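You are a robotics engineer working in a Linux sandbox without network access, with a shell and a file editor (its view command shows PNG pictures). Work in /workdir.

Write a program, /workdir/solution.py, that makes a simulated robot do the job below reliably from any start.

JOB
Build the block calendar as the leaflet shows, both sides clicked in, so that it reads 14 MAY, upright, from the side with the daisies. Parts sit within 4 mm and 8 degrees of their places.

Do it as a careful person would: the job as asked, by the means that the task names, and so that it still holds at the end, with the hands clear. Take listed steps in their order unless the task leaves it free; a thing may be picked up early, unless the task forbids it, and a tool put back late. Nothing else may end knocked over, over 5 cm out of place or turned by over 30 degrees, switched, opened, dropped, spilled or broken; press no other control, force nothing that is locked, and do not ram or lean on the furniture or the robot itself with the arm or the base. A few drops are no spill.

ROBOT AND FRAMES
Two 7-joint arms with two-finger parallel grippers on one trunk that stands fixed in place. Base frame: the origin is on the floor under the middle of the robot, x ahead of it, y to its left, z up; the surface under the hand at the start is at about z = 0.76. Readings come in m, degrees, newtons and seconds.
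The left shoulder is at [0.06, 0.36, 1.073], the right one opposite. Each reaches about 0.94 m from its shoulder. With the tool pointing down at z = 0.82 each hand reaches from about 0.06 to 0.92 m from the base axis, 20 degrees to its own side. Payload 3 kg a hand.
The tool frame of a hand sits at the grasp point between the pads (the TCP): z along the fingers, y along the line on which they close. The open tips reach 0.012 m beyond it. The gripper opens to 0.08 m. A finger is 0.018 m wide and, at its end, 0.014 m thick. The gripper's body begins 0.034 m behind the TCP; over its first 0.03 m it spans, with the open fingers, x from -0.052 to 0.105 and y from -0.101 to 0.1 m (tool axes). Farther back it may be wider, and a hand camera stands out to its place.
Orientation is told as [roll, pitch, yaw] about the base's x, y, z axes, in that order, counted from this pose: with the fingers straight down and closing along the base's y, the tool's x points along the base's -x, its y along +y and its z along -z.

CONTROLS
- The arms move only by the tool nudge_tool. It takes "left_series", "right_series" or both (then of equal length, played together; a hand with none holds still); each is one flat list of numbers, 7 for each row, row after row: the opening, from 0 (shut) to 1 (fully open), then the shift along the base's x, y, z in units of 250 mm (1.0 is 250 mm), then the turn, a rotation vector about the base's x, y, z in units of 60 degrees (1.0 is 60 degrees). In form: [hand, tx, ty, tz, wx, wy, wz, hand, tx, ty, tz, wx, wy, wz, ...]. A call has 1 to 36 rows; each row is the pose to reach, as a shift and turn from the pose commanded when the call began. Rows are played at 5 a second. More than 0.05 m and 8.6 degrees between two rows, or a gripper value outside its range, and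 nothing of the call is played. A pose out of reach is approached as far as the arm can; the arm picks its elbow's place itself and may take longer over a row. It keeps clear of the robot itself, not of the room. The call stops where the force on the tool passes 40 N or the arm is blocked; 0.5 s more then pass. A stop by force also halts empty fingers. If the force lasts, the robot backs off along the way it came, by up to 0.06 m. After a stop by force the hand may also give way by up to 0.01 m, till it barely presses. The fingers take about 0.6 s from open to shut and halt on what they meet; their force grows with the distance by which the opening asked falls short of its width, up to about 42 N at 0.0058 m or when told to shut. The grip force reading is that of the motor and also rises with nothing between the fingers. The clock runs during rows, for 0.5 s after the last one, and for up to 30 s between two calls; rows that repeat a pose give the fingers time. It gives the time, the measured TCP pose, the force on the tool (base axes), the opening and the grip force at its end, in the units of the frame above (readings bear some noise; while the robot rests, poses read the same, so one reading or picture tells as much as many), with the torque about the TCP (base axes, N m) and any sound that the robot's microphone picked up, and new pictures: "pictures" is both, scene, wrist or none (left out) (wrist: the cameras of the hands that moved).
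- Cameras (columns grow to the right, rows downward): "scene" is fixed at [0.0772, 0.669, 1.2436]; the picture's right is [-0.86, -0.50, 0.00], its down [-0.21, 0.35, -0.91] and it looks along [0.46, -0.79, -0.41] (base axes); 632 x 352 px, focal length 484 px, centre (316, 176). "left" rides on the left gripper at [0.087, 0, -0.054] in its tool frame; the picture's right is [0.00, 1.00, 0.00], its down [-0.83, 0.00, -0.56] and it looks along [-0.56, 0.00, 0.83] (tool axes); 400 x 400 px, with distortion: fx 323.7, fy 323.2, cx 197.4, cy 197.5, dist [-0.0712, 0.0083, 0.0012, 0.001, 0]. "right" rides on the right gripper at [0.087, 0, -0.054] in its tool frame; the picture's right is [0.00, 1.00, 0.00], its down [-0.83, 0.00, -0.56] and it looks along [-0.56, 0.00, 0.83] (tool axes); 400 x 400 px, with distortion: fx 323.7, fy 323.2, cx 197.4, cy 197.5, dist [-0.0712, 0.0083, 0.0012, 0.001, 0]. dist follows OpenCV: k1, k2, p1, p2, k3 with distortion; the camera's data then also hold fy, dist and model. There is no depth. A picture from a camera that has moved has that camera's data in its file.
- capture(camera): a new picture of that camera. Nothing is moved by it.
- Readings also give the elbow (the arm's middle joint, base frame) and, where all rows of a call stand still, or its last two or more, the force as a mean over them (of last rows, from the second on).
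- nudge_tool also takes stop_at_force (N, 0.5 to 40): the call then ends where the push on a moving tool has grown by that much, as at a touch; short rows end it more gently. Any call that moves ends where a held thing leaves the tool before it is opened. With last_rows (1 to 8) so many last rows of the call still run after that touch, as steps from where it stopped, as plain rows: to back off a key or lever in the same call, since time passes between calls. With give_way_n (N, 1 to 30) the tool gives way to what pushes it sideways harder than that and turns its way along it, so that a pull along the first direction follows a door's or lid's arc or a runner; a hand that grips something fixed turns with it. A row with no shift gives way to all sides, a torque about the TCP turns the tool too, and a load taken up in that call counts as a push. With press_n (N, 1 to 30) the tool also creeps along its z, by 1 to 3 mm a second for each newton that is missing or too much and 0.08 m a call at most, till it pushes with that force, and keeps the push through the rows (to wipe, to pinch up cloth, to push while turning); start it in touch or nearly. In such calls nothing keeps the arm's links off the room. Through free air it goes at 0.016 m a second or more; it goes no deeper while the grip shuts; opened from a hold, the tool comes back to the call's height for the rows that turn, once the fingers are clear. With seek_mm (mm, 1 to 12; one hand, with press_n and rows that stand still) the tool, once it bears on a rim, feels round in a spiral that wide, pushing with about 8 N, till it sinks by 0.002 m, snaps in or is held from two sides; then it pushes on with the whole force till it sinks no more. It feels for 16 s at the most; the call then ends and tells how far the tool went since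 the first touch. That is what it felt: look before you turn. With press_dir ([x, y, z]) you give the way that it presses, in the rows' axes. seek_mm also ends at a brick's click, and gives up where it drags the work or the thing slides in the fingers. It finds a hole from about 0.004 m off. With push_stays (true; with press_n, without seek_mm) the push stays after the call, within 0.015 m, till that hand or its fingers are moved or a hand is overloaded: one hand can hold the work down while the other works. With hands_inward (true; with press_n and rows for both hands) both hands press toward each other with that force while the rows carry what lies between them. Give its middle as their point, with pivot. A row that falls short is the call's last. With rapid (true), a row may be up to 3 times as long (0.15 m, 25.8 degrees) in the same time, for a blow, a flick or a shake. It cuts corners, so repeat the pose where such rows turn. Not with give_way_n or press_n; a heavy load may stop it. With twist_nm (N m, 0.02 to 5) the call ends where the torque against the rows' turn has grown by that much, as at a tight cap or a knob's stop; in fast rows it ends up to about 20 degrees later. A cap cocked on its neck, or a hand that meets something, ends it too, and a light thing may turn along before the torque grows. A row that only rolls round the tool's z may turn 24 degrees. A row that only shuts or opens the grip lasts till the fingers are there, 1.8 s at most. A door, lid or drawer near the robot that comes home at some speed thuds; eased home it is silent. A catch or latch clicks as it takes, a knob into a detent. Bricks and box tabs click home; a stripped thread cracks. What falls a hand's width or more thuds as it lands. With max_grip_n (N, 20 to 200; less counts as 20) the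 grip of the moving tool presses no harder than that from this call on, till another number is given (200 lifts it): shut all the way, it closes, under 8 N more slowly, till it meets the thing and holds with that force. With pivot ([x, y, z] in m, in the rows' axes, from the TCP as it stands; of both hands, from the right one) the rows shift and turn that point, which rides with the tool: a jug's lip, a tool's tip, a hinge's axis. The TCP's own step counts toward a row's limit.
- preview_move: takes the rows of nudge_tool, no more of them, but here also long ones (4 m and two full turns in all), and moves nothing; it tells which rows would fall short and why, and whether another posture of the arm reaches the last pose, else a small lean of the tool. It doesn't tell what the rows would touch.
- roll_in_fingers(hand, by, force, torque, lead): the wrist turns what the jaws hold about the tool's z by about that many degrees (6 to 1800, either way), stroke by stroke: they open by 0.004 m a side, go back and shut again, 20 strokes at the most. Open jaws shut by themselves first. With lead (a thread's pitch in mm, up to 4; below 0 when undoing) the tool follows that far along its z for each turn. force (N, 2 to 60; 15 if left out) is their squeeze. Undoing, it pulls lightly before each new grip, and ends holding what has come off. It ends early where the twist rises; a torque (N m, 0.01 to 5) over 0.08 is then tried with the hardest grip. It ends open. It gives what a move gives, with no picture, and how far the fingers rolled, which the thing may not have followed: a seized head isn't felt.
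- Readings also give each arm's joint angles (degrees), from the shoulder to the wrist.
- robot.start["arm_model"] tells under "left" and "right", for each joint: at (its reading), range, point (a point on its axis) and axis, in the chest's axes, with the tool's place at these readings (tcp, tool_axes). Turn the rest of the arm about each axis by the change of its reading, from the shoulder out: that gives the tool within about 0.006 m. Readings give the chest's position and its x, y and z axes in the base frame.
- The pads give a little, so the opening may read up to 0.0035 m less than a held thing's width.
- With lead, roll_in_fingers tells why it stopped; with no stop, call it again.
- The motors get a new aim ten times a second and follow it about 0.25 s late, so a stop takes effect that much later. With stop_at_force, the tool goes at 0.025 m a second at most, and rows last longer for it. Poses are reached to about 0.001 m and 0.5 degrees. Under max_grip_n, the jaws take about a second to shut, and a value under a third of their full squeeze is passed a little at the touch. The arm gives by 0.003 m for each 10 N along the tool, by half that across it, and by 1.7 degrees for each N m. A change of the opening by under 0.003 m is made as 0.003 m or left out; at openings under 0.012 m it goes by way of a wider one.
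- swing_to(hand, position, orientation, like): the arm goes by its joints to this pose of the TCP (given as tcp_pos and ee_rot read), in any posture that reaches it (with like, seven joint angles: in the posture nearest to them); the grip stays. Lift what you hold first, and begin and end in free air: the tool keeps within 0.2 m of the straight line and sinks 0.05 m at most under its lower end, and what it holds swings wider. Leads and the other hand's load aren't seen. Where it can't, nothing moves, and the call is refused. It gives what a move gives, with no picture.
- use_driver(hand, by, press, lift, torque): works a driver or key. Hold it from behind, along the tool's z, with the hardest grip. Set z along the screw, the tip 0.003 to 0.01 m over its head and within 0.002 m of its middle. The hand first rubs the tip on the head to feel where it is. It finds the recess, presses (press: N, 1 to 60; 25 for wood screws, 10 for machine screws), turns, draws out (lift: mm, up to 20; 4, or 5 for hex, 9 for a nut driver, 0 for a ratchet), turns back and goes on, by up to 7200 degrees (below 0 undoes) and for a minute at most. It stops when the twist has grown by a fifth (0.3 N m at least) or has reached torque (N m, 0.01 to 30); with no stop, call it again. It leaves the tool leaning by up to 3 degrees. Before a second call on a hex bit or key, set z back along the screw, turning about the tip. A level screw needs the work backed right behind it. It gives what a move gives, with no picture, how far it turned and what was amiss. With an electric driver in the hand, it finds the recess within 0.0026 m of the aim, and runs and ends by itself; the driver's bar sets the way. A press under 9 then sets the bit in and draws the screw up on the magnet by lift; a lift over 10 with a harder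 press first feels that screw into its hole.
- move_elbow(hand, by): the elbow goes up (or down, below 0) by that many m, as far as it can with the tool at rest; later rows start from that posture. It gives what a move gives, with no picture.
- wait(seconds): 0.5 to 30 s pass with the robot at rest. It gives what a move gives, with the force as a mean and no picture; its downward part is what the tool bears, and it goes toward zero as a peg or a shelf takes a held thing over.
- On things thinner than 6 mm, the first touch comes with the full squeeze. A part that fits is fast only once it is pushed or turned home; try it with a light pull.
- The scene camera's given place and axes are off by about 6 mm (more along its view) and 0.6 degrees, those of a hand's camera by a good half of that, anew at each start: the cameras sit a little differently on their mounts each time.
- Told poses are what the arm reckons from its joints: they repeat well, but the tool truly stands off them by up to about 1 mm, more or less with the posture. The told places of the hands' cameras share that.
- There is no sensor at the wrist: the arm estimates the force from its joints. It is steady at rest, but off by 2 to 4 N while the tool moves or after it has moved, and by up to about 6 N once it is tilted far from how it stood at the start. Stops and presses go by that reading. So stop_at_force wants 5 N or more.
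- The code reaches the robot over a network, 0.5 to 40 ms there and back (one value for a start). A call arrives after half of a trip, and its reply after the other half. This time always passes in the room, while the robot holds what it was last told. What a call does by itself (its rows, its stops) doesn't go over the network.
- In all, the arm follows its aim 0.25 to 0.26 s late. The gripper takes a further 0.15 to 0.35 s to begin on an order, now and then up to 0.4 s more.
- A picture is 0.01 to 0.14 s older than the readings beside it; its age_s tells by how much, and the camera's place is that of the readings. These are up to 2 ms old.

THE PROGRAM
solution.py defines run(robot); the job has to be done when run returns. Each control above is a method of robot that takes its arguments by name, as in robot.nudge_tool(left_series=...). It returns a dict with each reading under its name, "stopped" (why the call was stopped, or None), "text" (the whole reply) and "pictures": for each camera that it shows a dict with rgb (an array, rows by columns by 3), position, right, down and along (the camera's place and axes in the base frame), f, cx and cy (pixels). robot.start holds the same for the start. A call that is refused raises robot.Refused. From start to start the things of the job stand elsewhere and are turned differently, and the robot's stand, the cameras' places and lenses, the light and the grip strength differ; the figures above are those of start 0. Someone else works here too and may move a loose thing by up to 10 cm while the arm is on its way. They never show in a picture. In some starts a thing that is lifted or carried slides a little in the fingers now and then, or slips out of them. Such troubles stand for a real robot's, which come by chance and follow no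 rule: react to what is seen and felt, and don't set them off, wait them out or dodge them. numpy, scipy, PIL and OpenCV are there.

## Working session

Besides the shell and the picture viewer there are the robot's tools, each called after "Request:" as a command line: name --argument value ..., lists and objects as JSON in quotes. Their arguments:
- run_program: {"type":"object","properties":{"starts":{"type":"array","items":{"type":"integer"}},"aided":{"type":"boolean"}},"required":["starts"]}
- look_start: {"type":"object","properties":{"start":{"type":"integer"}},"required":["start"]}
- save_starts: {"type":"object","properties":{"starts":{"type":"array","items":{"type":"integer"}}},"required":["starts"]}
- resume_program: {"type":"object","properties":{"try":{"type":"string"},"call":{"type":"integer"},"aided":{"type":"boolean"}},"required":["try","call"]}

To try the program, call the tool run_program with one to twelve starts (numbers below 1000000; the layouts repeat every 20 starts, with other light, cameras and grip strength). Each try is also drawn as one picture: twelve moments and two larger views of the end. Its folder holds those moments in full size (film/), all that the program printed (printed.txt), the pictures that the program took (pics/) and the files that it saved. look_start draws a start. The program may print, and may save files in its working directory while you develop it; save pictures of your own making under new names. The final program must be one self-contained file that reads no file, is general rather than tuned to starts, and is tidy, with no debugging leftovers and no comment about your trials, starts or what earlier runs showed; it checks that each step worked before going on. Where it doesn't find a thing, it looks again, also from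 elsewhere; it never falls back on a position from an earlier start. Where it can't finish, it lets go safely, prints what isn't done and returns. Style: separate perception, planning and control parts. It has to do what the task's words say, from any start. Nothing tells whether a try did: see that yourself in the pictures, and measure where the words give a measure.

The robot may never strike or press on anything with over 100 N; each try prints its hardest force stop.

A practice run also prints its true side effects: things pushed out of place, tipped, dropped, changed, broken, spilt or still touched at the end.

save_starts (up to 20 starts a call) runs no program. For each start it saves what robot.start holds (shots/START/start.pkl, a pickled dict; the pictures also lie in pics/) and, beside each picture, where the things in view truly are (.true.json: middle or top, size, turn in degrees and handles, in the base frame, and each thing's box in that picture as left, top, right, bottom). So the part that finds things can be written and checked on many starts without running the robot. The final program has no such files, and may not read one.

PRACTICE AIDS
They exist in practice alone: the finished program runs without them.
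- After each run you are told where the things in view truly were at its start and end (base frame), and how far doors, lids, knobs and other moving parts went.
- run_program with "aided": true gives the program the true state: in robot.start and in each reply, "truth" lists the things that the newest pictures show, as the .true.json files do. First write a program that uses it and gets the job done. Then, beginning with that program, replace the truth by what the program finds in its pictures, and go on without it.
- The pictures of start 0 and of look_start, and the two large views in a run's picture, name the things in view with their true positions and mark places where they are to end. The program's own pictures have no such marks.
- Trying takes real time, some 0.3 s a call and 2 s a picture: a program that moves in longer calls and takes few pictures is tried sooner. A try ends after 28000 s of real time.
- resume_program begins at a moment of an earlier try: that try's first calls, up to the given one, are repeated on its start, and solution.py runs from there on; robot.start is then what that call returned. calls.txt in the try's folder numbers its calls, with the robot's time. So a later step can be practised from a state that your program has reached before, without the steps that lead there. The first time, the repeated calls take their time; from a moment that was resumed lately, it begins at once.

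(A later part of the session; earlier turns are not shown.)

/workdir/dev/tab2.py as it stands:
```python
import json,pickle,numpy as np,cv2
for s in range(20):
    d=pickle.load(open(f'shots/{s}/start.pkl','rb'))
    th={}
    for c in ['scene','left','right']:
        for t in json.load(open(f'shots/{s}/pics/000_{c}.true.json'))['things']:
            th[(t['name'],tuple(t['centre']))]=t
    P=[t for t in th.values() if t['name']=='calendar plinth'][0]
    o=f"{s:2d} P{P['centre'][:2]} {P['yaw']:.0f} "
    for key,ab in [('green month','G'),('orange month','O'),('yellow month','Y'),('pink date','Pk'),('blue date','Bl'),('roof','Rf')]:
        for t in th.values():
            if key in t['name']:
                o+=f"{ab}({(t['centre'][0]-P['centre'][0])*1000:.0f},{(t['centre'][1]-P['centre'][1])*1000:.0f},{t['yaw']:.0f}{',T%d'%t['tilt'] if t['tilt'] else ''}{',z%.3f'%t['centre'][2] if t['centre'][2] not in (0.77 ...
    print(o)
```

```bash
cd /workdir; sed -i "s/    P=\[t for t in th.values() if t\['name'\]=='calendar plinth'\]\[0\]/    B=[t for t in th.values() if t['name']=='teal work board'][0]; P={'centre':[round(B['centre'][0]+0.032,3),B['centre'][1]],'yaw':B['yaw']}/" dev/tab2.py; python3 dev/tab2.py | tail -10
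cat > solution.py <<'E'
import numpy as np
from scipy.spatial.transform import Rotation as Rot
from PIL import Image
def run(robot):
    print([a for a in dir(robot) if not a.startswith('_')])
    r=robot.start
    # left hand looks at leaflet
    for i,(p,o) in enumerate([([0.60,0.07,1.08],[0,-15,0]),([0.62,-0.04,1.08],[0,-15,0])]):
        r=robot.swing_to(hand='right',position=[0.45,-0.4,1.05],orientation=[0,0,0])
        break
    k=0
    for x,z in [(0.66,1.08),(0.62,0.98),(0.58,0.89)]:
        for y in [0.09,-0.04,-0.17]:
            r=robot.swing_to(hand='left',position=[x+0.07,y,z],orientation=[0,-25,0])
            c=robot.capture(camera='left')
            print(r['left_tcp_pos'],r['left_ee_rot'],c['pictures']['left']['position'],c['pictures']['left']['along'])
    print(c.keys()); print(r['text'])
E
```

```text
 1 P[0.727, 0.01] -90 G(-83,-279,107) O(47,-233,69) Y(-6,-126,-140) Pk(-27,277,-34) Bl(1,108,49) Rf(-102,4,-75) 
 2 P[0.677, -0.04] -90 G(72,-244,83) O(-104,-1,-29) Y(-105,-156,115) Pk(-45,-109,95) Bl(-81,267,-105) Rf(-96,-296,-2) 
 3 P[0.677, 0.11] -90 G(53,-212,60) O(13,-115,-53) Y(-132,-193,-56) Pk(-20,98,41) Bl(-22,282,167) Rf(-107,-50,-90) 
 4 P[0.727, -0.04] -90 G(-143,-285,-84) O(-140,-167,-85) Y(1,-236,50) Pk(-30,180,149) Bl(-123,292,-42) Rf(-107,-50,-90) 
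 5 P[0.727, 0.11] -90 G(-44,-251,38) O(-112,-162,-32) Y(-32,-165,60) Pk(-80,307,-12) Bl(-68,174,-15) Rf(-137,-35,-88) 
 6 P[0.627, -0.04] -90 G(-81,-232,71) O(-11,-242,-40) Y(-7,-140,-40) Pk(-147,-177,91) Bl(-146,271,0) Rf(-108,34,-114) 
 7 P[0.727, -0.04] -90 G(-93,82,-47) O(39,-160,-177) Y(-66,-263,75) Pk(-90,160,136) Bl(-46,283,-177) Rf(-86,-140,59) 
 8 P[0.777, -0.09] -90 G(-125,-269,111) O(11,-242,110) Y(-53,-243,-56) Pk(24,-131,139) Bl(-35,302,90) Rf(-105,-15,97) 
 9 P[0.677, -0.04] -90 G(25,-233,-150) O(67,-89,80) Y(-64,-171,-72) Pk(-88,-58,-3) Bl(23,299,96) Rf(-3,-134,89) 
10 P[0.727, -0.09] -90 G(-32,-269,-56) O(-137,-25,-93) Y(-10,-159,-153) Pk(-137,139,-73) Bl(-81,21,151) Rf(-118,-187,105) Traceback (most recent call last):
  File "/workdir/dev/tab2.py", line 8, in <module>
    B=[t for t in th.values() if t['name']=='teal work board'][0]; P={'centre':[round(B['centre'][0]+0.032,3),B['centre'][1]],'yaw':B['yaw']}
      ~~~~~~~~~~~~~~~~~~~~~~~~~~~~~~~~~~~~~~~~~~~~~~~~~~~~~~~~^^^
IndexError: list index out of range
```

```bash
cd /workdir; python3 - <<'E'
import json
for s in range(11,20):
    names=set()
    for c in ['scene','left','right']:
        for t in json.load(open(f'shots/{s}/pics/000_{c}.true.json'))['things']:
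            if any(k in t['name'] for k in ['bar','cube','calendar','board']): names.add((t['name'].split()[0]+t['name'].split()[1][:4],tuple(t['centre']),t['yaw'],t['tilt']))
    print(s,sorted(names))
E
cat > solution.py <<'E'
import numpy as np
def run(robot):
    print([a for a in dir(robot) if not a.startswith('_')])
    r=robot.swing_to(hand='right',position=[0.45,-0.45,1.05],orientation=[0,0,0])
    for x,z in [(0.734,1.036),(0.694,0.956),(0.654,0.886)]:
        for y in [0.095,-0.04,-0.175]:
            r=robot.swing_to(hand='left',position=[x,y,z],orientation=[0,-25,0])
            c=robot.capture(camera='left')
            print(r['left_tcp_pos'],r['left_ee_rot'],c['pictures']['left']['position'],c['pictures']['left']['along'])
    print(c.keys()); print(r['text'])
E
```

```text
11 [('bluedate', (0.466, 0.07, 0.785), 126.0, 0), ('calendarleaf', (0.776, -0.041, 0.893), -90.0, 0), ('calendarroof', (0.47, -0.09, 0.771), -90.0, 0), ('calendarside', (0.615, 0.137, 0.809), -90.0, 0), ('calendarside', (0.615, 0.183, 0.809), -90.0, 0), ('greenmont', (0.489, -0.289, 0.772), 38.0, 0), ('orangemont', (0.595, -0.246, 0.772), -105.0, 0), ('pinkdate', (0.544, 0.237, 0.785), 60.0, 0), ('yellowmont', (0.555, -0.178, 0.772), -168.0, 0)]
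12 [('bluedate', (0.703, 0.205, 0.785), -111.0, 0), ('calendarplin', (0.677, 0.11, 0.78), -90.0, 0), ('calendarroof', (0.579, -0.19, 0.771), 98.0, 0), ('calendarside', (0.715, 0.287, 0.809), -90.0, 0), ('calendarside', (0.715, 0.333, 0.809), -90.0, 0), ('greenmont', (0.795, -0.183, 0.766), -88.0, 90), ('orangemont', (0.56, 0.129, 0.772), 113.0, 0), ('pinkdate', (0.608, 0.367, 0.785), -92.0, 0), ('tealwork', (0.645, 0.11, 0.77), -90.0, 0), ('yellowmont', (0.668, -0.03, 0.772), -42.0, 0)]
13 [('bluedate', (0.733, 0.149, 0.785), -89.0, 0), ('calendarleaf', (0.976, -0.041, 0.893), -90.0, 0), ('calendarplin', (0.777, -0.04, 0.78), -90.0, 0), ('calendarroof', (0.67, -0.09, 0.771), -90.0, 0), ('calendarside', (0.815, 0.137, 0.809), -90.0, 0), ('calendarside', (0.815, 0.183, 0.809), -90.0, 0), ('greenmont', (0.63, -0.26, 0.772), -105.0, 0), ('orangemont', (0.668, -0.004, 0.772), -13.0, 0), ('pinkdate', (0.633, 0.068, 0.785), -89.0, 0), ('tealwork', (0.745, -0.04, 0.77), -90.0, 0), ('yellowmont', (0.779, -0.228, 0.772), 21.0, 0)]
14 [('bluedate', (0.582, 0.12, 0.785), 81.0, 0), ('calendarleaf', (0.776, 0.009, 0.893), -90.0, 0), ('calendarplin', (0.577, 0.01, 0.78), -90.0, 0), ('calendarroof', (0.478, -0.079, 0.771), 68.0, 0), ('calendarside', (0.615, 0.187, 0.809), -90.0, 0), ('calendarside', (0.615, 0.233, 0.809), -90.0, 0), ('greenmont', (0.615, -0.264, 0.772), 175.0, 0), ('orangemont', (0.608, -0.145, 0.772), 32.0, 0), ('pinkdate', (0.461, 0.279, 0.785), 161.0, 0), ('tealwork', (0.545, 0.01, 0.77), -90.0, 0), ('yellowmont', (0.505, -0.277, 0.772), -140.0, 0)]
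15 [('bluedate', (0.475, 0.252, 0.785), 122.0, 0), ('calendarleaf', (0.776, 0.109, 0.893), -90.0, 0), ('calendarplin', (0.577, 0.11, 0.78), -90.0, 0), ('calendarroof', (0.47, 0.06, 0.771), -90.0, 0), ('calendarside', (0.615, 0.287, 0.809), -90.0, 0), ('calendarside', (0.615, 0.333, 0.809), -90.0, 0), ('greenmont', (0.533, -0.161, 0.772), 61.0, 0), ('orangemont', (0.545, -0.03, 0.772), 18.0, 0), ('pinkdate', (0.562, 0.266, 0.785), 90.0, 0), ('tealwork', (0.545, 0.11, 0.77), -90.0, 0), ('yellowmont', (0.418, 0.025, 0.772), -93.0, 0)]
16 [('bluedate', (0.585, -0.01, 0.785), 130.0, 0), ('calendarleaf', (0.776, 0.109, 0.893), -90.0, 0), ('calendarplin', (0.577, 0.11, 0.78), -90.0, 0), ('calendarroof', (0.47, 0.134, 0.771), -127.0, 0), ('calendarside', (0.615, 0.287, 0.809), -90.0, 0), ('calendarside', (0.615, 0.333, 0.809), -90.0, 0), ('greenmont', (0.447, -0.179, 0.772), -81.0, 0), ('orangemont', (0.512, 0.017, 0.772), 100.0, 0), ('pinkdate', (0.557, 0.392, 0.785), -43.0, 0), ('tealwork', (0.545, 0.11, 0.77), -90.0, 0), ('yellowmont', (0.579, -0.195, 0.772), 135.0, 0)]
17 [('bluedate', (0.462, 0.366, 0.785), 40.0, 0), ('calendarleaf', (0.776, 0.109, 0.893), -90.0, 0), ('calendarplin', (0.577, 0.11, 0.78), -90.0, 0), ('calendarroof', (0.47, 0.06, 0.771), -90.0, 0), ('calendarside', (0.615, 0.287, 0.809), -90.0, 0), ('calendarside', (0.615, 0.333, 0.809), -90.0, 0), ('greenmont', (0.463, -0.151, 0.772), -116.0, 0), ('orangemont', (0.614, -0.03, 0.772), 46.0, 0), ('pinkdate', (0.442, 0.254, 0.785), -12.0, 0), ('tealwork', (0.545, 0.11, 0.77), -90.0, 0), ('yellowmont', (0.612, -0.196, 0.772), -162.0, 0)]
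18 [('bluedate', (0.714, -0.034, 0.785), -165.0, 0), ('calendarleaf', (0.876, 0.059, 0.893), -90.0, 0), ('calendarplin', (0.677, 0.06, 0.78), -90.0, 0), ('calendarroof', (0.6, 0.196, 0.771), -28.0, 0), ('calendarside', (0.715, 0.237, 0.809), -90.0, 0), ('calendarside', (0.715, 0.283, 0.809), -90.0, 0), ('greenmont', (0.602, -0.037, 0.772), 31.0, 0), ('orangemont', (0.759, -0.068, 0.772), 94.0, 0), ('pinkdate', (0.569, 0.329, 0.785), 161.0, 0), ('tealwork', (0.645, 0.06, 0.77), -90.0, 0), ('yellowmont', (0.691, -0.169, 0.772), 15.0, 0)]
19 [('bluedate', (0.697, 0.335, 0.785), -55.0, 0), ('calendarplin', (0.677, 0.06, 0.78), -90.0, 0), ('calendarroof', (0.57, 0.01, 0.771), -90.0, 0), ('calendarside', (0.715, 0.237, 0.809), -90.0, 0), ('calendarside', (0.715, 0.283, 0.809), -90.0, 0), ('greenmont', (0.638, -0.077, 0.772), -113.0, 0), ('orangemont', (0.696, -0.249, 0.772), -83.0, 0), ('pinkdate', (0.543, 0.192, 0.785), -83.0, 0), ('tealwork', (0.645, 0.06, 0.77), -90.0, 0), ('yellowmont', (0.568, 0.11, 0.772), 10.0, 0)]
```

Request:
run_program --starts '[0]' --aided true

```text
start 0: the program ran to its end; ended at 18 s after 19 calls; force stops 0; side effects: none; picture: runs/003_start0/film.png
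truly, at the start (base frame, m): green month bar middle [0.471, -0.348, 0.772], turned -19.0 degrees; orange month bar middle [0.647, -0.184, 0.772], turned -85.0 degrees; yellow month bar middle [0.639, 0.007, 0.772], turned -84.0 degrees; pink date cube middle [0.485, 0.022, 0.785], turned 163.0 degrees; blue date cube middle [0.589, 0.283, 0.783], turned 50.0 degrees; calendar roof middle [0.462, -0.202, 0.771], turned 108.0 degrees; calendar side middle [0.615, 0.183, 0.809], turned -90.0 degrees; calendar side middle [0.615, 0.137, 0.809], turned -90.0 degrees; calendar plinth middle [0.577, -0.04, 0.78], turned -90.0 degrees; teal work board middle [0.545, -0.04, 0.77], turned -90.0 degrees; calendar leaflet middle [0.776, -0.041, 0.893], turned -90.0 degrees; box lid middle [0.77, -0.41, 0.857], turned -90.0 degrees; blue card offcut middle [0.81, -0.27, 0.76], turned -28.0 degrees; gift box middle [0.77, -0.41, 0.808], turned -90.0 degrees; long marker cap middle [0.771, 0.282, 0.775], turned 83.0 degrees
truly, at the end (base frame, m): green month bar middle [0.471, -0.348, 0.772], turned -19.0 degrees; orange month bar middle [0.647, -0.184, 0.772], turned -85.0 degrees; yellow month bar middle [0.639, 0.007, 0.772], turned -84.0 degrees; pink date cube middle [0.485, 0.022, 0.785], turned 163.0 degrees; blue date cube middle [0.589, 0.283, 0.783], turned 50.0 degrees; calendar roof middle [0.462, -0.202, 0.771], turned 108.0 degrees; calendar side middle [0.615, 0.183, 0.809], turned -90.0 degrees; calendar side middle [0.615, 0.137, 0.809], turned -90.0 degrees; calendar leaflet middle [0.776, -0.041, 0.893], turned -90.0 degrees; calendar plinth middle [0.577, -0.04, 0.78], turned -90.0 degrees; teal work board middle [0.545, -0.04, 0.77], turned -90.0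 degrees; blue card offcut middle [0.81, -0.27, 0.76], turned -28.0 degrees; box lid middle [0.77, -0.41, 0.857], turned -90.0 degrees; gift box middle [0.77, -0.41, 0.808], turned -90.0 degrees; embosser lever middle [0.94, -0.31, 0.822], turned to -22.0 degrees (shut -22.0, open 2.0); empty tape core middle [0.9, 0.05, 0.767], turned -90.0 degrees
truly, parts that move: biscuit clip lever turns from 0 (shut) to 16 (open) degrees: -0 at the start, -0 to -0 on the way, -0 at the end; tomato gift tag turns from -40 (shut) to 40 (open) degrees: -0 at the start, -0 to -0 on the way, -0 at the end; embosser lever turns from -22 (shut) to 2 (open) degrees: -22 at the start, -22 to -22 on the way, -22 at the end
['Refused', 'start']
[0.734, 0.095, 1.0361] [-0.1, -24.6, 0.0] [0.6332 0.0945 1.0482] [ 0.8563 -0.0018 -0.5165]
[0.7337, -0.0401, 1.0361] [0.1, -24.7, 0.0] [ 0.633 -0.041  1.048] [ 0.8567  0.0017 -0.5157]
[0.7325, -0.1739, 1.0352] [-0.1, -24.9, 0.2] [ 0.6313 -0.1749  1.0471] [ 0.8587  0.0023 -0.5124]
[0.694, 0.0951, 0.9559] [-0.2, -25.1, 0.2] [0.593  0.0942 0.9674] [ 8.600e-01  7.000e-04 -5.101e-01]
[0.6936, -0.0404, 0.9557] [-0.1, -25.0, 0.2] [ 0.593  -0.0412  0.9675] [ 0.8594  0.0023 -0.5113]
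[0.6943, -0.1757, 0.9557] [0.1, -24.8, 0.0] [ 0.5936 -0.1762  0.9675] [ 8.572e-01  8.000e-04 -5.150e-01]
[0.6541, 0.0952, 0.8862] [-0.2, -25.0, 0.1] [0.5531 0.0945 0.8979] [ 0.8591 -0.0014 -0.5118]
[0.654, -0.0402, 0.8864] [0.0, -25.0, 0.1] [ 0.5533 -0.0411  0.8982] [ 0.859  0.    -0.512]
[0.6532, -0.1759, 0.8862] [0.3, -25.1, -0.1] [ 0.5525 -0.1766  0.8972] [ 0.8603  0.0033 -0.5098]
dict_keys(['stopped', 'text', 'taken', 'truth', 'pictures'])
t: 18.2
left_tcp_pos: [0.6532, -0.1759, 0.8862]
left_ee_rot: [0.3, -25.1, -0.1]
left_force: [2.7, -2.1, -0.6]
left_moment: [0.11, 0.17, 0.16]
left_finger_gap: 0.08
left_grasp_force: 0.0
left_joint angles: [64.1, 53.7, -27.3, 76.4, 4.1, 36.6, 47.4]
left_elbow: [0.2239, 0.1079, 1.2011]
right_tcp_pos: [0.4497, -0.4501, 1.0499]
right_ee_rot: [-0.1, 0.1, 0.1]
right_force: [0.5, 1.0, -0.8]
right_moment: [0.02, 0.02, 0.09]
right_finger_gap: 0.08
right_grasp_force: 0.1
right_joint angles: [7.7, -25.9, -19.7, 146.9, -10.2, 58.1, -4.8]
right_elbow: [-0.0038, -0.3971, 1.3909]
chest position: [0.0, -0.0001, 1.0731]
chest axes: [[1.0, -0.0001, 0.0001], [0.0001, 1.0, 0.0001], [-0.0001, -0.0001, 1.0]]
```

```bash
cd /workdir; ls runs/003_start0 runs/003_start0/pics; cat runs/003_start0/calls.txt | head -5; python3 - <<'E'
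import cv2,glob,numpy as np
fs=sorted(f for f in glob.glob('runs/003_start0/pics/*left.png') if '000_' not in f)
print(fs)
ims=[cv2.resize(cv2.rotate(cv2.imread(f),cv2.ROTATE_180),None,fx=1.6,fy=1.6,interpolation=cv2.INTER_CUBIC) for f in fs]
cv2.imwrite('dev/leaf.png',np.vstack([np.hstack(ims[i:i+3]) for i in range(0,9,3)]))
E
```

```text
runs/003_start0:
calls.txt
film
film.png
pics
printed.txt
solution.py

runs/003_start0/pics:
000_left.json
000_left.png
000_right.json
000_right.png
000_scene.json
000_scene.png
003_left.json
003_left.png
005_left.json
005_left.png
008_left.json
008_left.png
010_left.json
010_left.png
012_left.json
012_left.png
015_left.json
015_left.png
017_left.json
017_left.png
019_left.json
019_left.png
022_left.json
022_left.png
1 1.5 s swing_to
2 3.2 s swing_to
3 3.2 s capture
4 4.5 s swing_to
5 4.5 s capture
['runs/003_start0/pics/003_left.png', 'runs/003_start0/pics/005_left.png', 'runs/003_start0/pics/008_left.png', 'runs/003_start0/pics/010_left.png', 'runs/003_start0/pics/012_left.png', 'runs/003_start0/pics/015_left.png', 'runs/003_start0/pics/017_left.png', 'runs/003_start0/pics/019_left.png', 'runs/003_start0/pics/022_left.png']
```

View /workdir/dev/leaf.png

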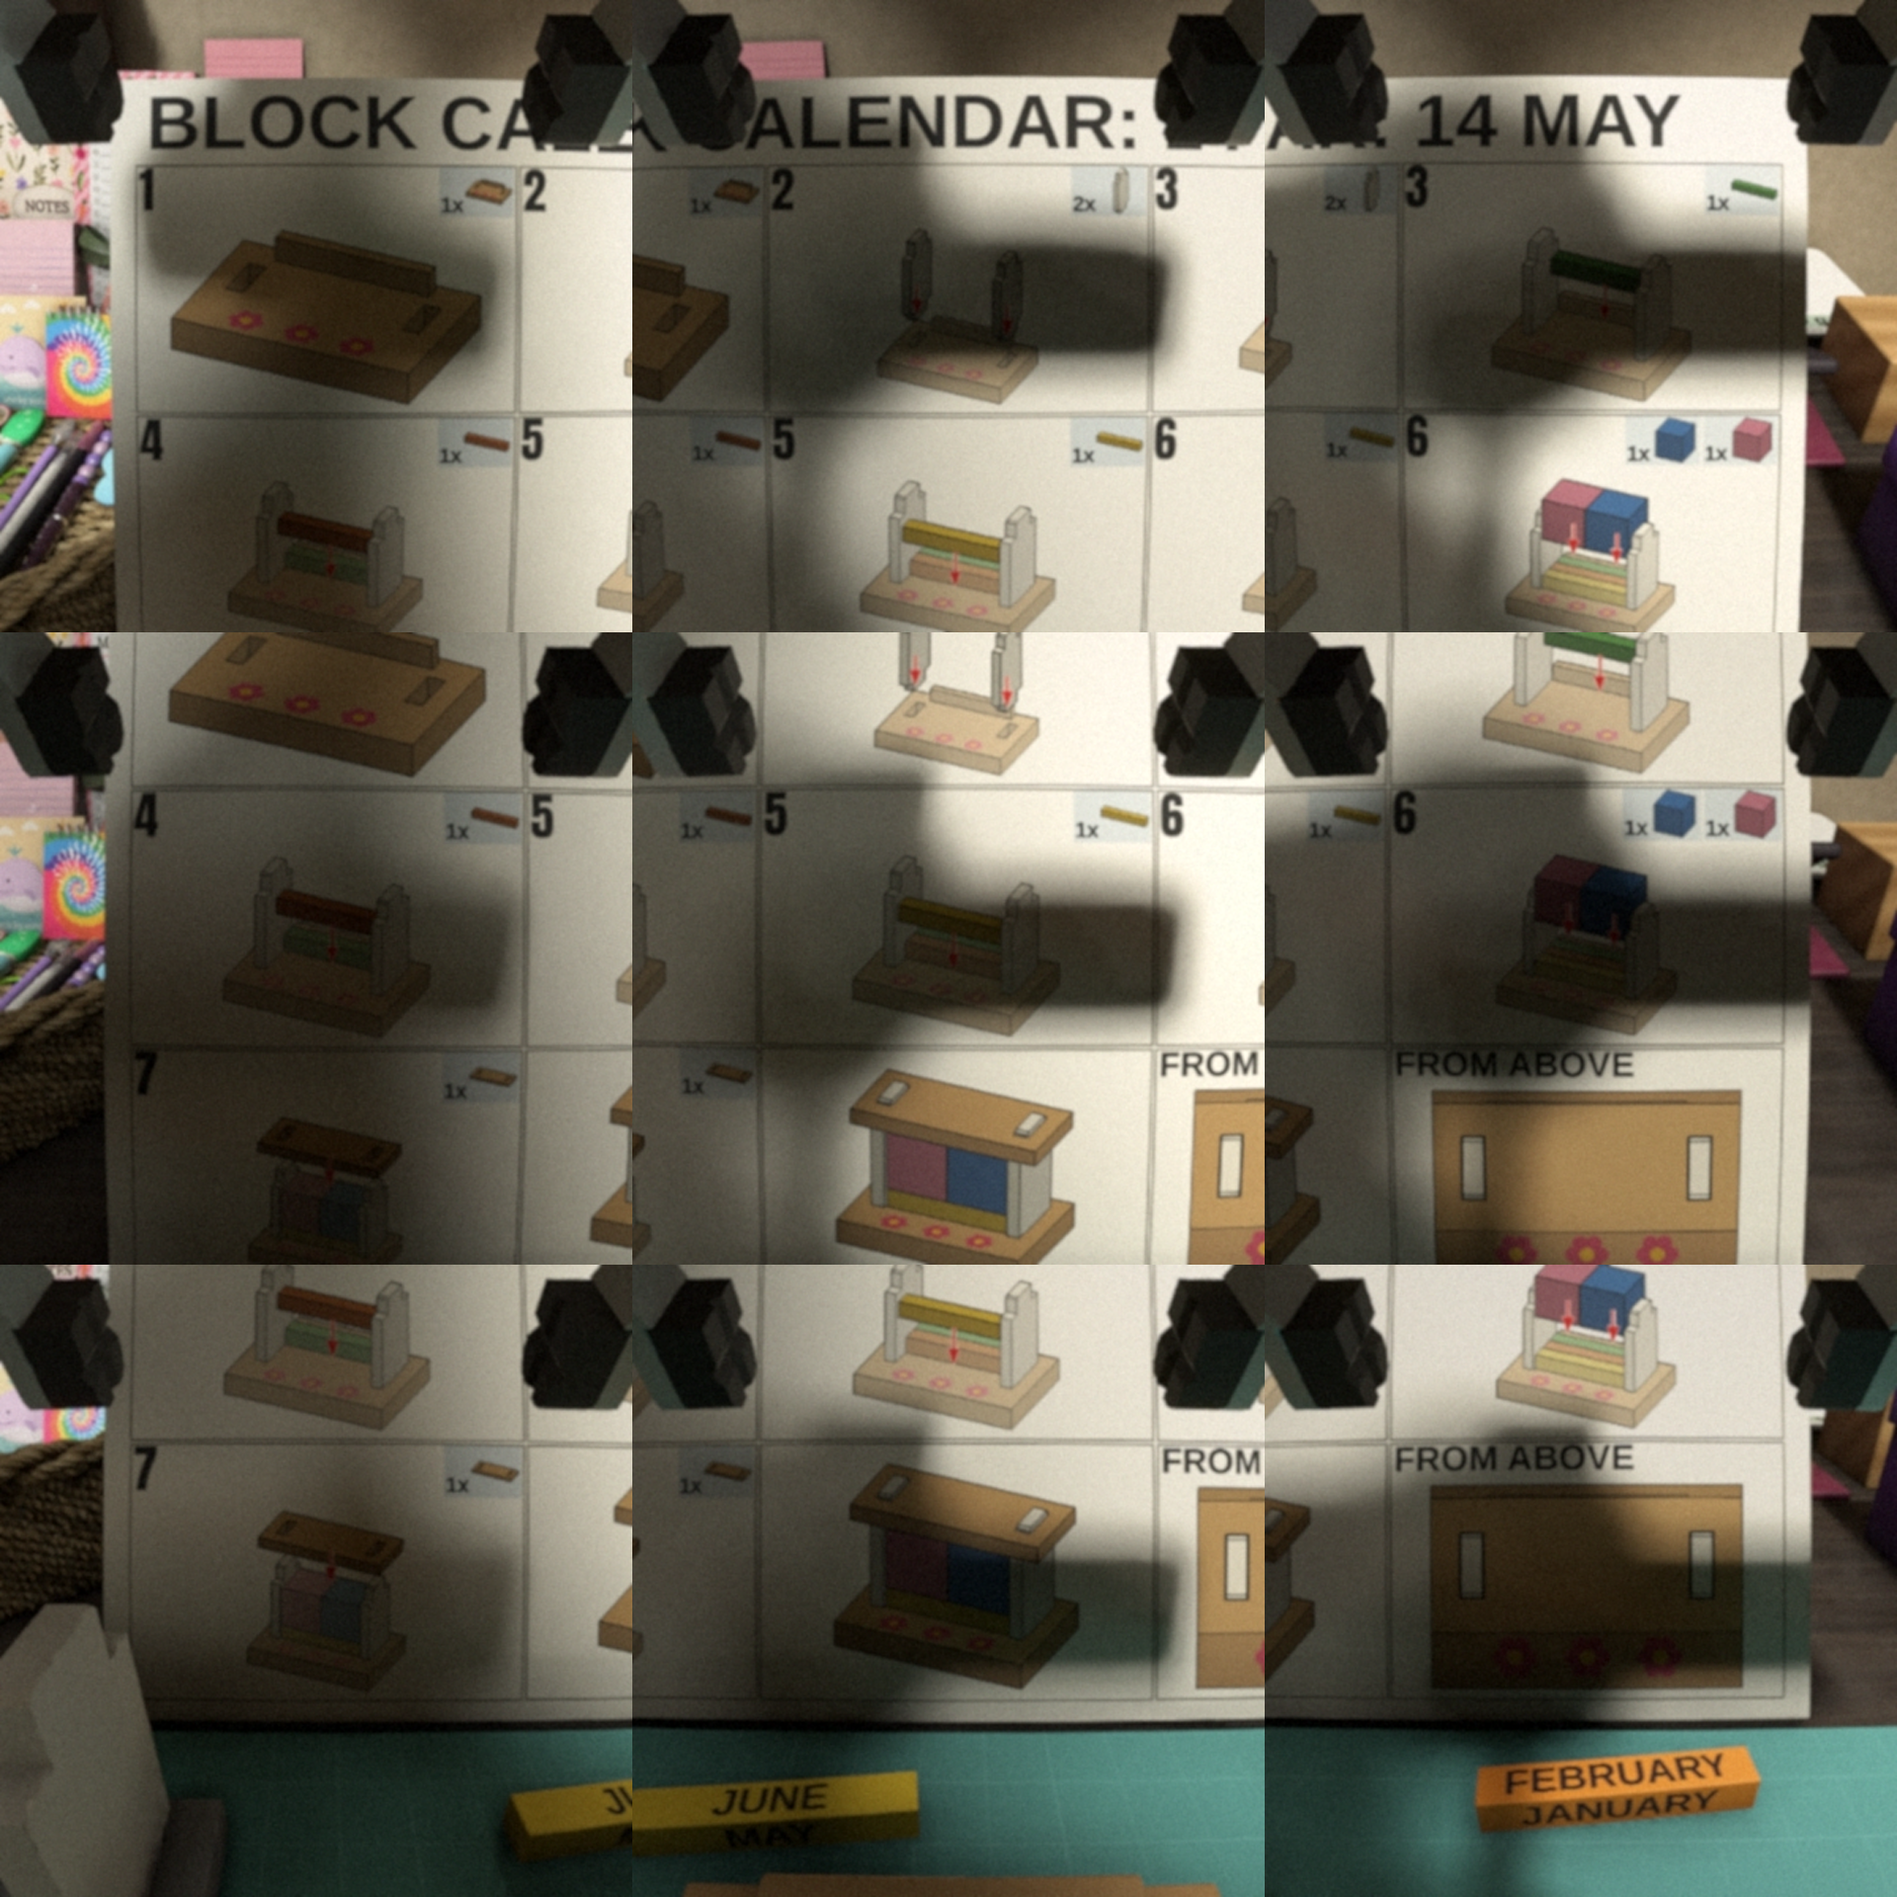

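```bash
cd /workdir; python3 - <<'E'
import pickle,numpy as np,cv2
ims=[]
for s in range(20):
    d=pickle.load(open(f'/workdir/shots/{s}/start.pkl','rb'))
    for c in ['left','right']:
        im=d['pictures'][c]['rgb'][::-1,::-1,::-1][100:].copy()
        im=cv2.resize(im,(200,150),interpolation=cv2.INTER_AREA)
        cv2.putText(im,str(s)+c[0],(5,15),0,0.5,(0,255,255),1)
        ims.append(im)
    p=d['pictures']
    if s<4: print([(p[c]['f'],p[c]['cx'],p[c]['cy'],p[c]['dist'][0]) for c in ['left','right']])
cv2.imwrite(f'/workdir/dev/m.png',np.vstack([np.hstack(ims[i:i+8]) for i in range(0,40,8)]))
E
```

```text
[(323.7, 197.4, 197.5, np.float64(-0.0712)), (323.7, 197.4, 197.5, np.float64(-0.0712))]
[(323.7, 197.4, 197.5, np.float64(-0.0712)), (323.7, 197.4, 197.5, np.float64(-0.0712))]
[(323.7, 197.4, 197.5, np.float64(-0.0712)), (323.7, 197.4, 197.5, np.float64(-0.0712))]
[(323.7, 197.4, 197.5, np.float64(-0.0712)), (323.7, 197.4, 197.5, np.float64(-0.0712))]
```

View /workdir/dev/m.png

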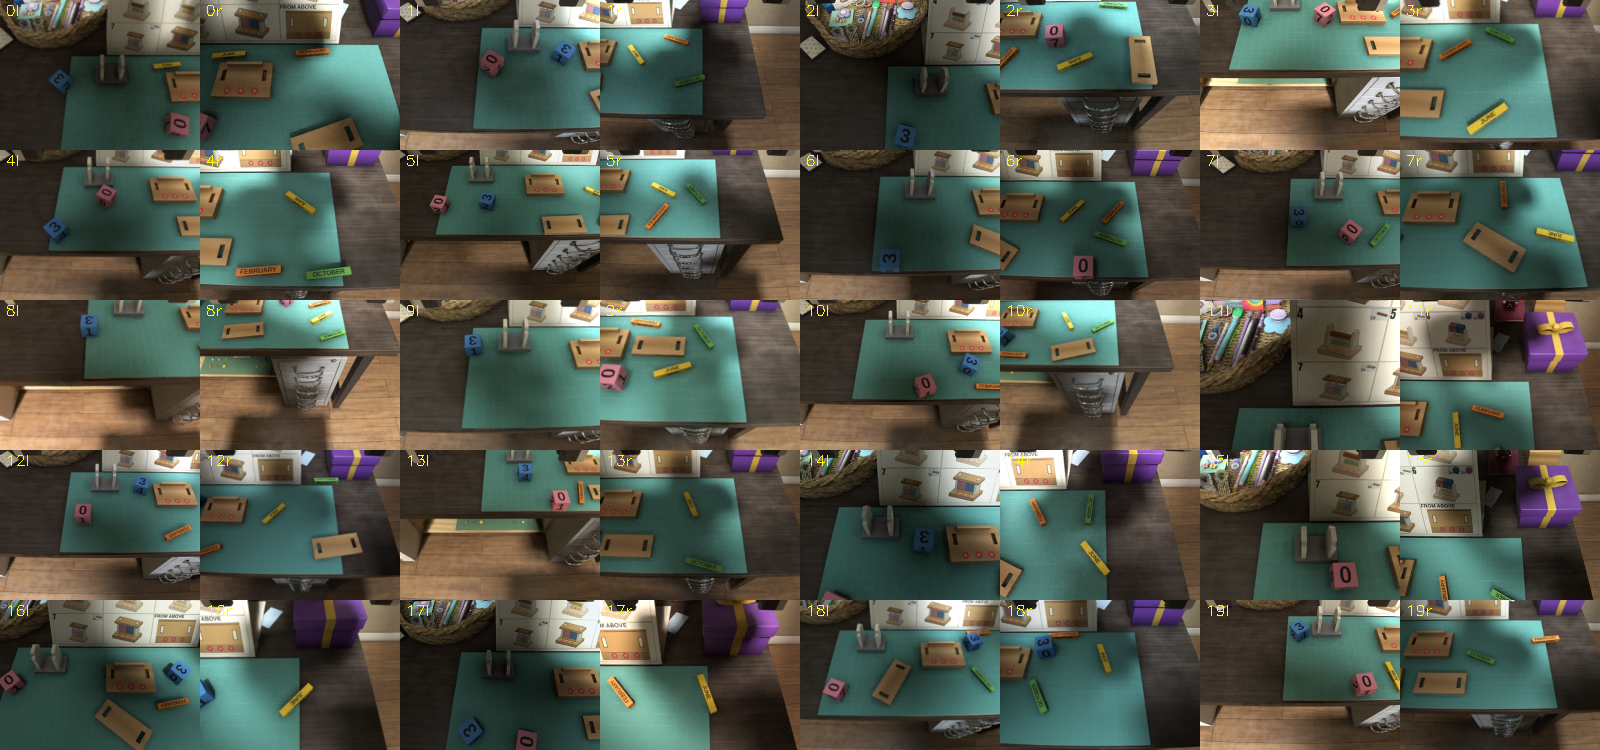

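```bash
cd /workdir; cat > dev/base.py <<'E'
import numpy as np, pickle
from scipy.spatial.transform import Rotation as Rot
R0=np.diag([-1.,1,-1])
CAMP=np.array([0.087,0,-0.054])
def rpy2R(rpy): return Rot.from_euler('xyz',rpy,degrees=True).as_matrix()@R0
def R2rpy(R): return Rot.from_matrix(R@R0.T).as_euler('xyz',degrees=True)
def view_pose(target,dist,yaw,pitch,roll=0):
    R=Rot.from_euler('xyz',[roll,pitch,yaw],degrees=True).as_matrix()@R0
    al=R@np.array([-0.5623,0,0.827]); c=np.array(target)-dist*al
    return c-R@CAMP,R
LOG=[]
def snap(robot,hand,r,tag):
    c=robot.capture(camera=hand)
    LOG.append(dict(tag=tag,hand=hand,pic=c['pictures'][hand],truth=c.get('truth'),tcp=r[hand+'_tcp_pos'],rot=r[hand+'_ee_rot'],q=r[hand+'_joint angles'],gap=r[hand+'_finger_gap']))
def dump(): pickle.dump(LOG,open('log.pkl','wb'))
E
cat dev/base.py > solution.py; cat >> solution.py <<'E'
def run(robot):
    print(robot.start['truth'] if not isinstance(robot.start['truth'],dict) else robot.start['truth'].keys())
    robot.swing_to(hand='right',position=[0.45,-0.5,1.05],orientation=[0,0,0])
    def go(hand,t,d,yaw,pitch,tag):
        p,R=view_pose(t,d,yaw,pitch)
        try:
            cur=last[hand]
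            if cur is not None:
                robot.swing_to(hand=hand,position=[cur[0][0],cur[0][1],max(cur[0][2],0.93)],orientation=list(R2rpy(cur[1])))
            robot.swing_to(hand=hand,position=[p[0],p[1],max(p[2],0.93)],orientation=list(R2rpy(R)))
            r=robot.swing_to(hand=hand,position=list(p),orientation=list(R2rpy(R)))
            last[hand]=(p,R)
            snap(robot,hand,r,tag); print(tag,np.round(p,3),r[hand+'_joint angles'],r['stopped'])
        except robot.Refused as e: print(tag,'refused',e)
    last={'left':None,'right':None}
    P=[0.677,0.06,0.782]
    for yaw,pitch,d in [(0,34,.16),(0,0,.17),(0,-15,.17),(-90,0,.17),(90,0,.2),(180,0,.19),(-45,10,.16),(-90,30,.16),(45,10,.18)]:
        go('left',P,d,yaw,pitch,'plinth')
    S=[0.715,0.26,0.815]
    for yaw,pitch,d in [(0,34,.17),(0,0,.19),(0,-20,.19),(90,-10,.2),(45,-10,.19),(-45,-10,.19),(-90,-10,.2)]:
        go('left',S,d,yaw,pitch,'sides')
    F=[0.57,0.01,0.776]
    for yaw,pitch,d in [(0,34,.16),(0,0,.16),(-90,0,.17),(-45,0,.16)]:
        go('left',F,d,yaw,pitch,'roof')
    C=[0.543,0.192,0.785]
    for yaw in [-173,-83,7,97]:
        go('left',C,.16,yaw,-10,'pink')
    dump()
E
```

```text
(no output)
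```

Request:
run_program --starts '[19]'

```text
start 19: the program crashed; ended at 0 s after 0 calls; force stops 0; side effects: none; picture: runs/004_start19/film.png
truly, at the start (base frame, m): green month bar middle [0.638, -0.077, 0.772], turned -113.0 degrees; orange month bar middle [0.696, -0.249, 0.772], turned -83.0 degrees; yellow month bar middle [0.568, 0.11, 0.772], turned 10.0 degrees; pink date cube middle [0.543, 0.192, 0.785], turned -83.0 degrees; blue date cube middle [0.697, 0.335, 0.785], turned -55.0 degrees; calendar roof middle [0.57, 0.01, 0.771], turned -90.0 degrees; calendar side middle [0.715, 0.283, 0.809], turned -90.0 degrees; calendar side middle [0.715, 0.237, 0.809], turned -90.0 degrees; calendar plinth middle [0.677, 0.06, 0.78], turned -90.0 degrees; teal work board middle [0.645, 0.06, 0.77], turned -90.0 degrees
truly, at the end (base frame, m): green month bar middle [0.638, -0.077, 0.772], turned -113.0 degrees; orange month bar middle [0.696, -0.249, 0.772], turned -83.0 degrees; yellow month bar middle [0.568, 0.11, 0.772], turned 10.0 degrees; pink date cube middle [0.543, 0.192, 0.785], turned -83.0 degrees; blue date cube middle [0.697, 0.335, 0.785], turned -55.0 degrees; calendar roof middle [0.57, 0.01, 0.771], turned -90.0 degrees; calendar side middle [0.715, 0.283, 0.809], turned -90.0 degrees; calendar side middle [0.715, 0.237, 0.809], turned -90.0 degrees; calendar plinth middle [0.677, 0.06, 0.78], turned -90.0 degrees; teal work board middle [0.645, 0.06, 0.77], turned -90.0 degrees
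Traceback (most recent call last):
  File "solution.py", line 17, in run
    print(robot.start['truth'] if not isinstance(robot.start['truth'],dict) else robot.start['truth'].keys())
                                                 ~~~~~~~~~~~^^^^^^^^^
KeyError: 'truth'
```

Request:
run_program --starts '[19]' --aided true

```text
start 19: the program ran to its end; ended at 102 s after 91 calls; force stops 0; side effects: none; picture: runs/005_start19/film.png
truly, at the start (base frame, m): green month bar middle [0.638, -0.077, 0.772], turned -113.0 degrees; orange month bar middle [0.696, -0.249, 0.772], turned -83.0 degrees; yellow month bar middle [0.568, 0.11, 0.772], turned 10.0 degrees; pink date cube middle [0.543, 0.192, 0.785], turned -83.0 degrees; blue date cube middle [0.697, 0.335, 0.785], turned -55.0 degrees; calendar roof middle [0.57, 0.01, 0.771], turned -90.0 degrees; calendar side middle [0.715, 0.283, 0.809], turned -90.0 degrees; calendar side middle [0.715, 0.237, 0.809], turned -90.0 degrees; calendar plinth middle [0.677, 0.06, 0.78], turned -90.0 degrees; teal work board middle [0.645, 0.06, 0.77], turned -90.0 degrees
truly, at the end (base frame, m): green month bar middle [0.638, -0.077, 0.772], turned -113.0 degrees; orange month bar middle [0.696, -0.249, 0.772], turned -83.0 degrees; yellow month bar middle [0.568, 0.11, 0.772], turned 10.0 degrees; pink date cube middle [0.543, 0.192, 0.785], turned -83.0 degrees; blue date cube middle [0.697, 0.335, 0.785], turned -55.0 degrees; calendar roof middle [0.57, 0.01, 0.771], turned -90.0 degrees; calendar side middle [0.715, 0.283, 0.809], turned -90.0 degrees; calendar side middle [0.715, 0.237, 0.809], turned -90.0 degrees; teal work board middle [0.645, 0.06, 0.77], turned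 -90.0 degrees; calendar plinth middle [0.677, 0.06, 0.78], turned -90.0 degrees; calendar leaflet middle [0.876, 0.059, 0.893], turned -90.0 degrees
truly, parts that move: top right drawer cabinet drawer slides from 0 (shut) to 315 (open) mm: 0 at the start, 0 to 0 on the way, 0 at the end; embosser lever turns from -22 (shut) to 2 (open) degrees: -22 at the start, -22 to -22 on the way, -22 at the end; tie-dye memo pad cover turns from 0 (shut) to 190 (open) degrees: -0 at the start, -0 to -0 on the way, -0 at the end; tomato gift tag turns from -40 (shut) to 40 (open) degrees: -0 at the start, -0 to -0 on the way, -0 at the end; grey floral bag clip lever turns from 0 (shut) to 20 (open) degrees: -0 at the start, -0 to -0 on the way, -0 at the end; correction tape supply reel turns from 0 (shut) to 360 (open) degrees: -0 at the start, -0 to -0 on the way, -0 at the end; lemon print bag clip lever turns from 0 (shut) to 20 (open) degrees: -0 at the start, -0 to -0 on the way, -0 at the end; crystal pen top turns from 0 (shut) to 180 (open) degrees: -0 at the start, -0 to -0 on the way, -0 at the end
0.766, 0.804]}, {'name': 'calendar roof', 'centre': [0.57, 0.01, 0.771], 'size': [0.116, 0.05, 0.01], 'yaw': -90.0, 'tilt': 0, 'foot_top_z': [0.766, 0.776]}, {'name': 'calendar side', 'centre': [0.715, 0.283, 0.809], 'size': [0.008, 0.042, 0.078], 'yaw': -90.0, 'tilt': 0, 'foot_top_z': [0.77, 0.847]}, {'name': 'calendar side', 'centre': [0.715, 0.237, 0.809], 'size': [0.008, 0.042, 0.078], 'yaw': -90.0, 'tilt': 0, 'foot_top_z': [0.77, 0.847]}, {'name': 'calendar plinth', 'centre': [0.677, 0.06, 0.78], 'size': [0.116, 0.076, 0.028], 'yaw': -90.0, 'tilt': 0, 'foot_top_z': [0.766, 0.794]}, {'name': 'teal work board', 'centre': [0.645, 0.06, 0.77], 'size': [0.62, 0.26, 0.02],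 'yaw': -90.0, 'tilt': 0, 'foot_top_z': [0.76, 0.78]}]
plinth refused it found no way there; nothing moved
plinth [0.668 0.06  0.869] [31.9, 36.5, -6.5, 96.9, 5.5, 46.8, 22.8] None
plinth [0.646 0.06  0.863] [35.2, 30.6, -7.9, 113.1, -8.1, 23.5, 35.9] None
plinth [0.677 0.069 0.869] [-3.8, 43.2, 34.5, 94.5, -29.6, 51.6, -47.7] None
plinth [0.677 0.035 0.893] [70.4, 55.7, -57.6, 87.8, 50.5, 65.2, 91.7] None
plinth [0.697 0.06  0.885] [29.7, 39.4, -5.4, 88.9, 4.2, 52.0, -156.9] None
plinth [0.685 0.052 0.86 ] [46.5, 49.2, -26.7, 79.5, 18.7, 65.8, -27.7] None
plinth [0.677 0.023 0.851] [44.0, 55.0, -14.3, 67.7, -13.2, 75.9, -50.9] None
plinth [0.679 0.062 0.878] [48.2, 43.9, -31.0, 88.4, 35.1, 61.3, 49.2] None
sides refused it found no way there; nothing moved
sides [0.695 0.26  0.918] [5.5, 26.4, 3.8, 105.4, -2.2, 48.2, 10.3] None
sides [0.661 0.26  0.905] [18.6, 18.5, -9.0, 128.6, -3.7, 13.2, 13.8] None
sides [0.715 0.216 0.92 ] [54.5, 43.4, -48.7, 95.1, 25.2, 58.1, 89.6] None
sides [0.689 0.234 0.913] [31.8, 26.1, -20.1, 110.7, 0.0, 39.6, 59.0] None
sides [0.689 0.286 0.913] [-18.2, 24.7, 24.7, 114.8, -6.1, 35.2, -36.1] None
sides [0.715 0.304 0.92 ] [-40.1, 40.3, 49.9, 101.5, -25.3, 52.3, -71.9] None
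roof [0.611 0.01  0.843] [29.2, 55.0, -2.3, 66.0, 16.8, 90.2, 22.7] None
roof [0.567 0.01  0.854] [45.7, 29.4, -11.4, 112.4, 9.0, 39.1, 28.8] None
roof [0.57  0.019 0.863] [-9.3, 38.4, 46.0, 111.2, -37.9, 46.8, -32.3] None
roof [0.568 0.012 0.854] [27.3, 28.8, 7.3, 112.8, -5.5, 38.7, -7.0] None
pink [0.559 0.194 0.862] [-4.1, 20.6, 21.5, 125.1, -4.6, 45.0, -152.8] None
pink [0.541 0.208 0.862] [18.9, 13.0, -1.8, 138.4, 22.5, 26.2, -85.9] None
pink [0.527 0.19  0.862] [24.9, 11.3, -5.2, 143.8, -13.1, 16.4, 39.3] None
pink [0.545 0.176 0.862] [-83.9, -56.9, 105.0, 125.6, 56.8, 58.8, 84.0] None
```

```bash
cd /workdir; ls runs/005*; cat > dev/mont.py <<'E'
import cv2,numpy as np
def mont(ims,path,cols=4,scale=1.0,labels=None,rgb=True):
    out=[]
    for i,im in enumerate(ims):
        im=np.ascontiguousarray(im[:,:,::-1] if (rgb and im.ndim==3) else im)
        if im.ndim==2: im=cv2.cvtColor(im,cv2.COLOR_GRAY2BGR)
        if scale!=1: im=cv2.resize(im,None,fx=scale,fy=scale,interpolation=cv2.INTER_CUBIC if scale>1 else cv2.INTER_AREA)
        cv2.putText(im,str(labels[i] if labels else i),(3,14),0,0.5,(0,255,255),1)
        out.append(im)
    h=max(i.shape[0] for i in out); w=max(i.shape[1] for i in out)
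    out=[cv2.copyMakeBorder(i,0,h-i.shape[0],0,w-i.shape[1],0) for i in out]
    while len(out)%cols: out.append(np.zeros_like(out[0]))
    cv2.imwrite(path,np.vstack([np.hstack(out[i:i+cols]) for i in range(0,len(out),cols)]))
def gam(im,g=0.7): return (255*(im/255.)**g).astype(np.uint8)
E
cd dev; python3 - <<'E'
import pickle,glob
from mont import *
L=pickle.load(open(glob.glob('../runs/005*/log.pkl')[0],'rb'))
print([(i,l['tag']) for i,l in enumerate(L)])
mont([gam(l['pic']['rgb'][::-1,::-1]) for l in L[:16]],'a.png',cols=4)
mont([gam(l['pic']['rgb'][::-1,::-1]) for l in L[16:]],'b.png',cols=4)
E
```

```text
calls.txt
film
film.png
log.pkl
pics
printed.txt
solution.py
[(0, 'plinth'), (1, 'plinth'), (2, 'plinth'), (3, 'plinth'), (4, 'plinth'), (5, 'plinth'), (6, 'plinth'), (7, 'plinth'), (8, 'sides'), (9, 'sides'), (10, 'sides'), (11, 'sides'), (12, 'sides'), (13, 'sides'), (14, 'roof'), (15, 'roof'), (16, 'roof'), (17, 'roof'), (18, 'pink'), (19, 'pink'), (20, 'pink'), (21, 'pink')]
```

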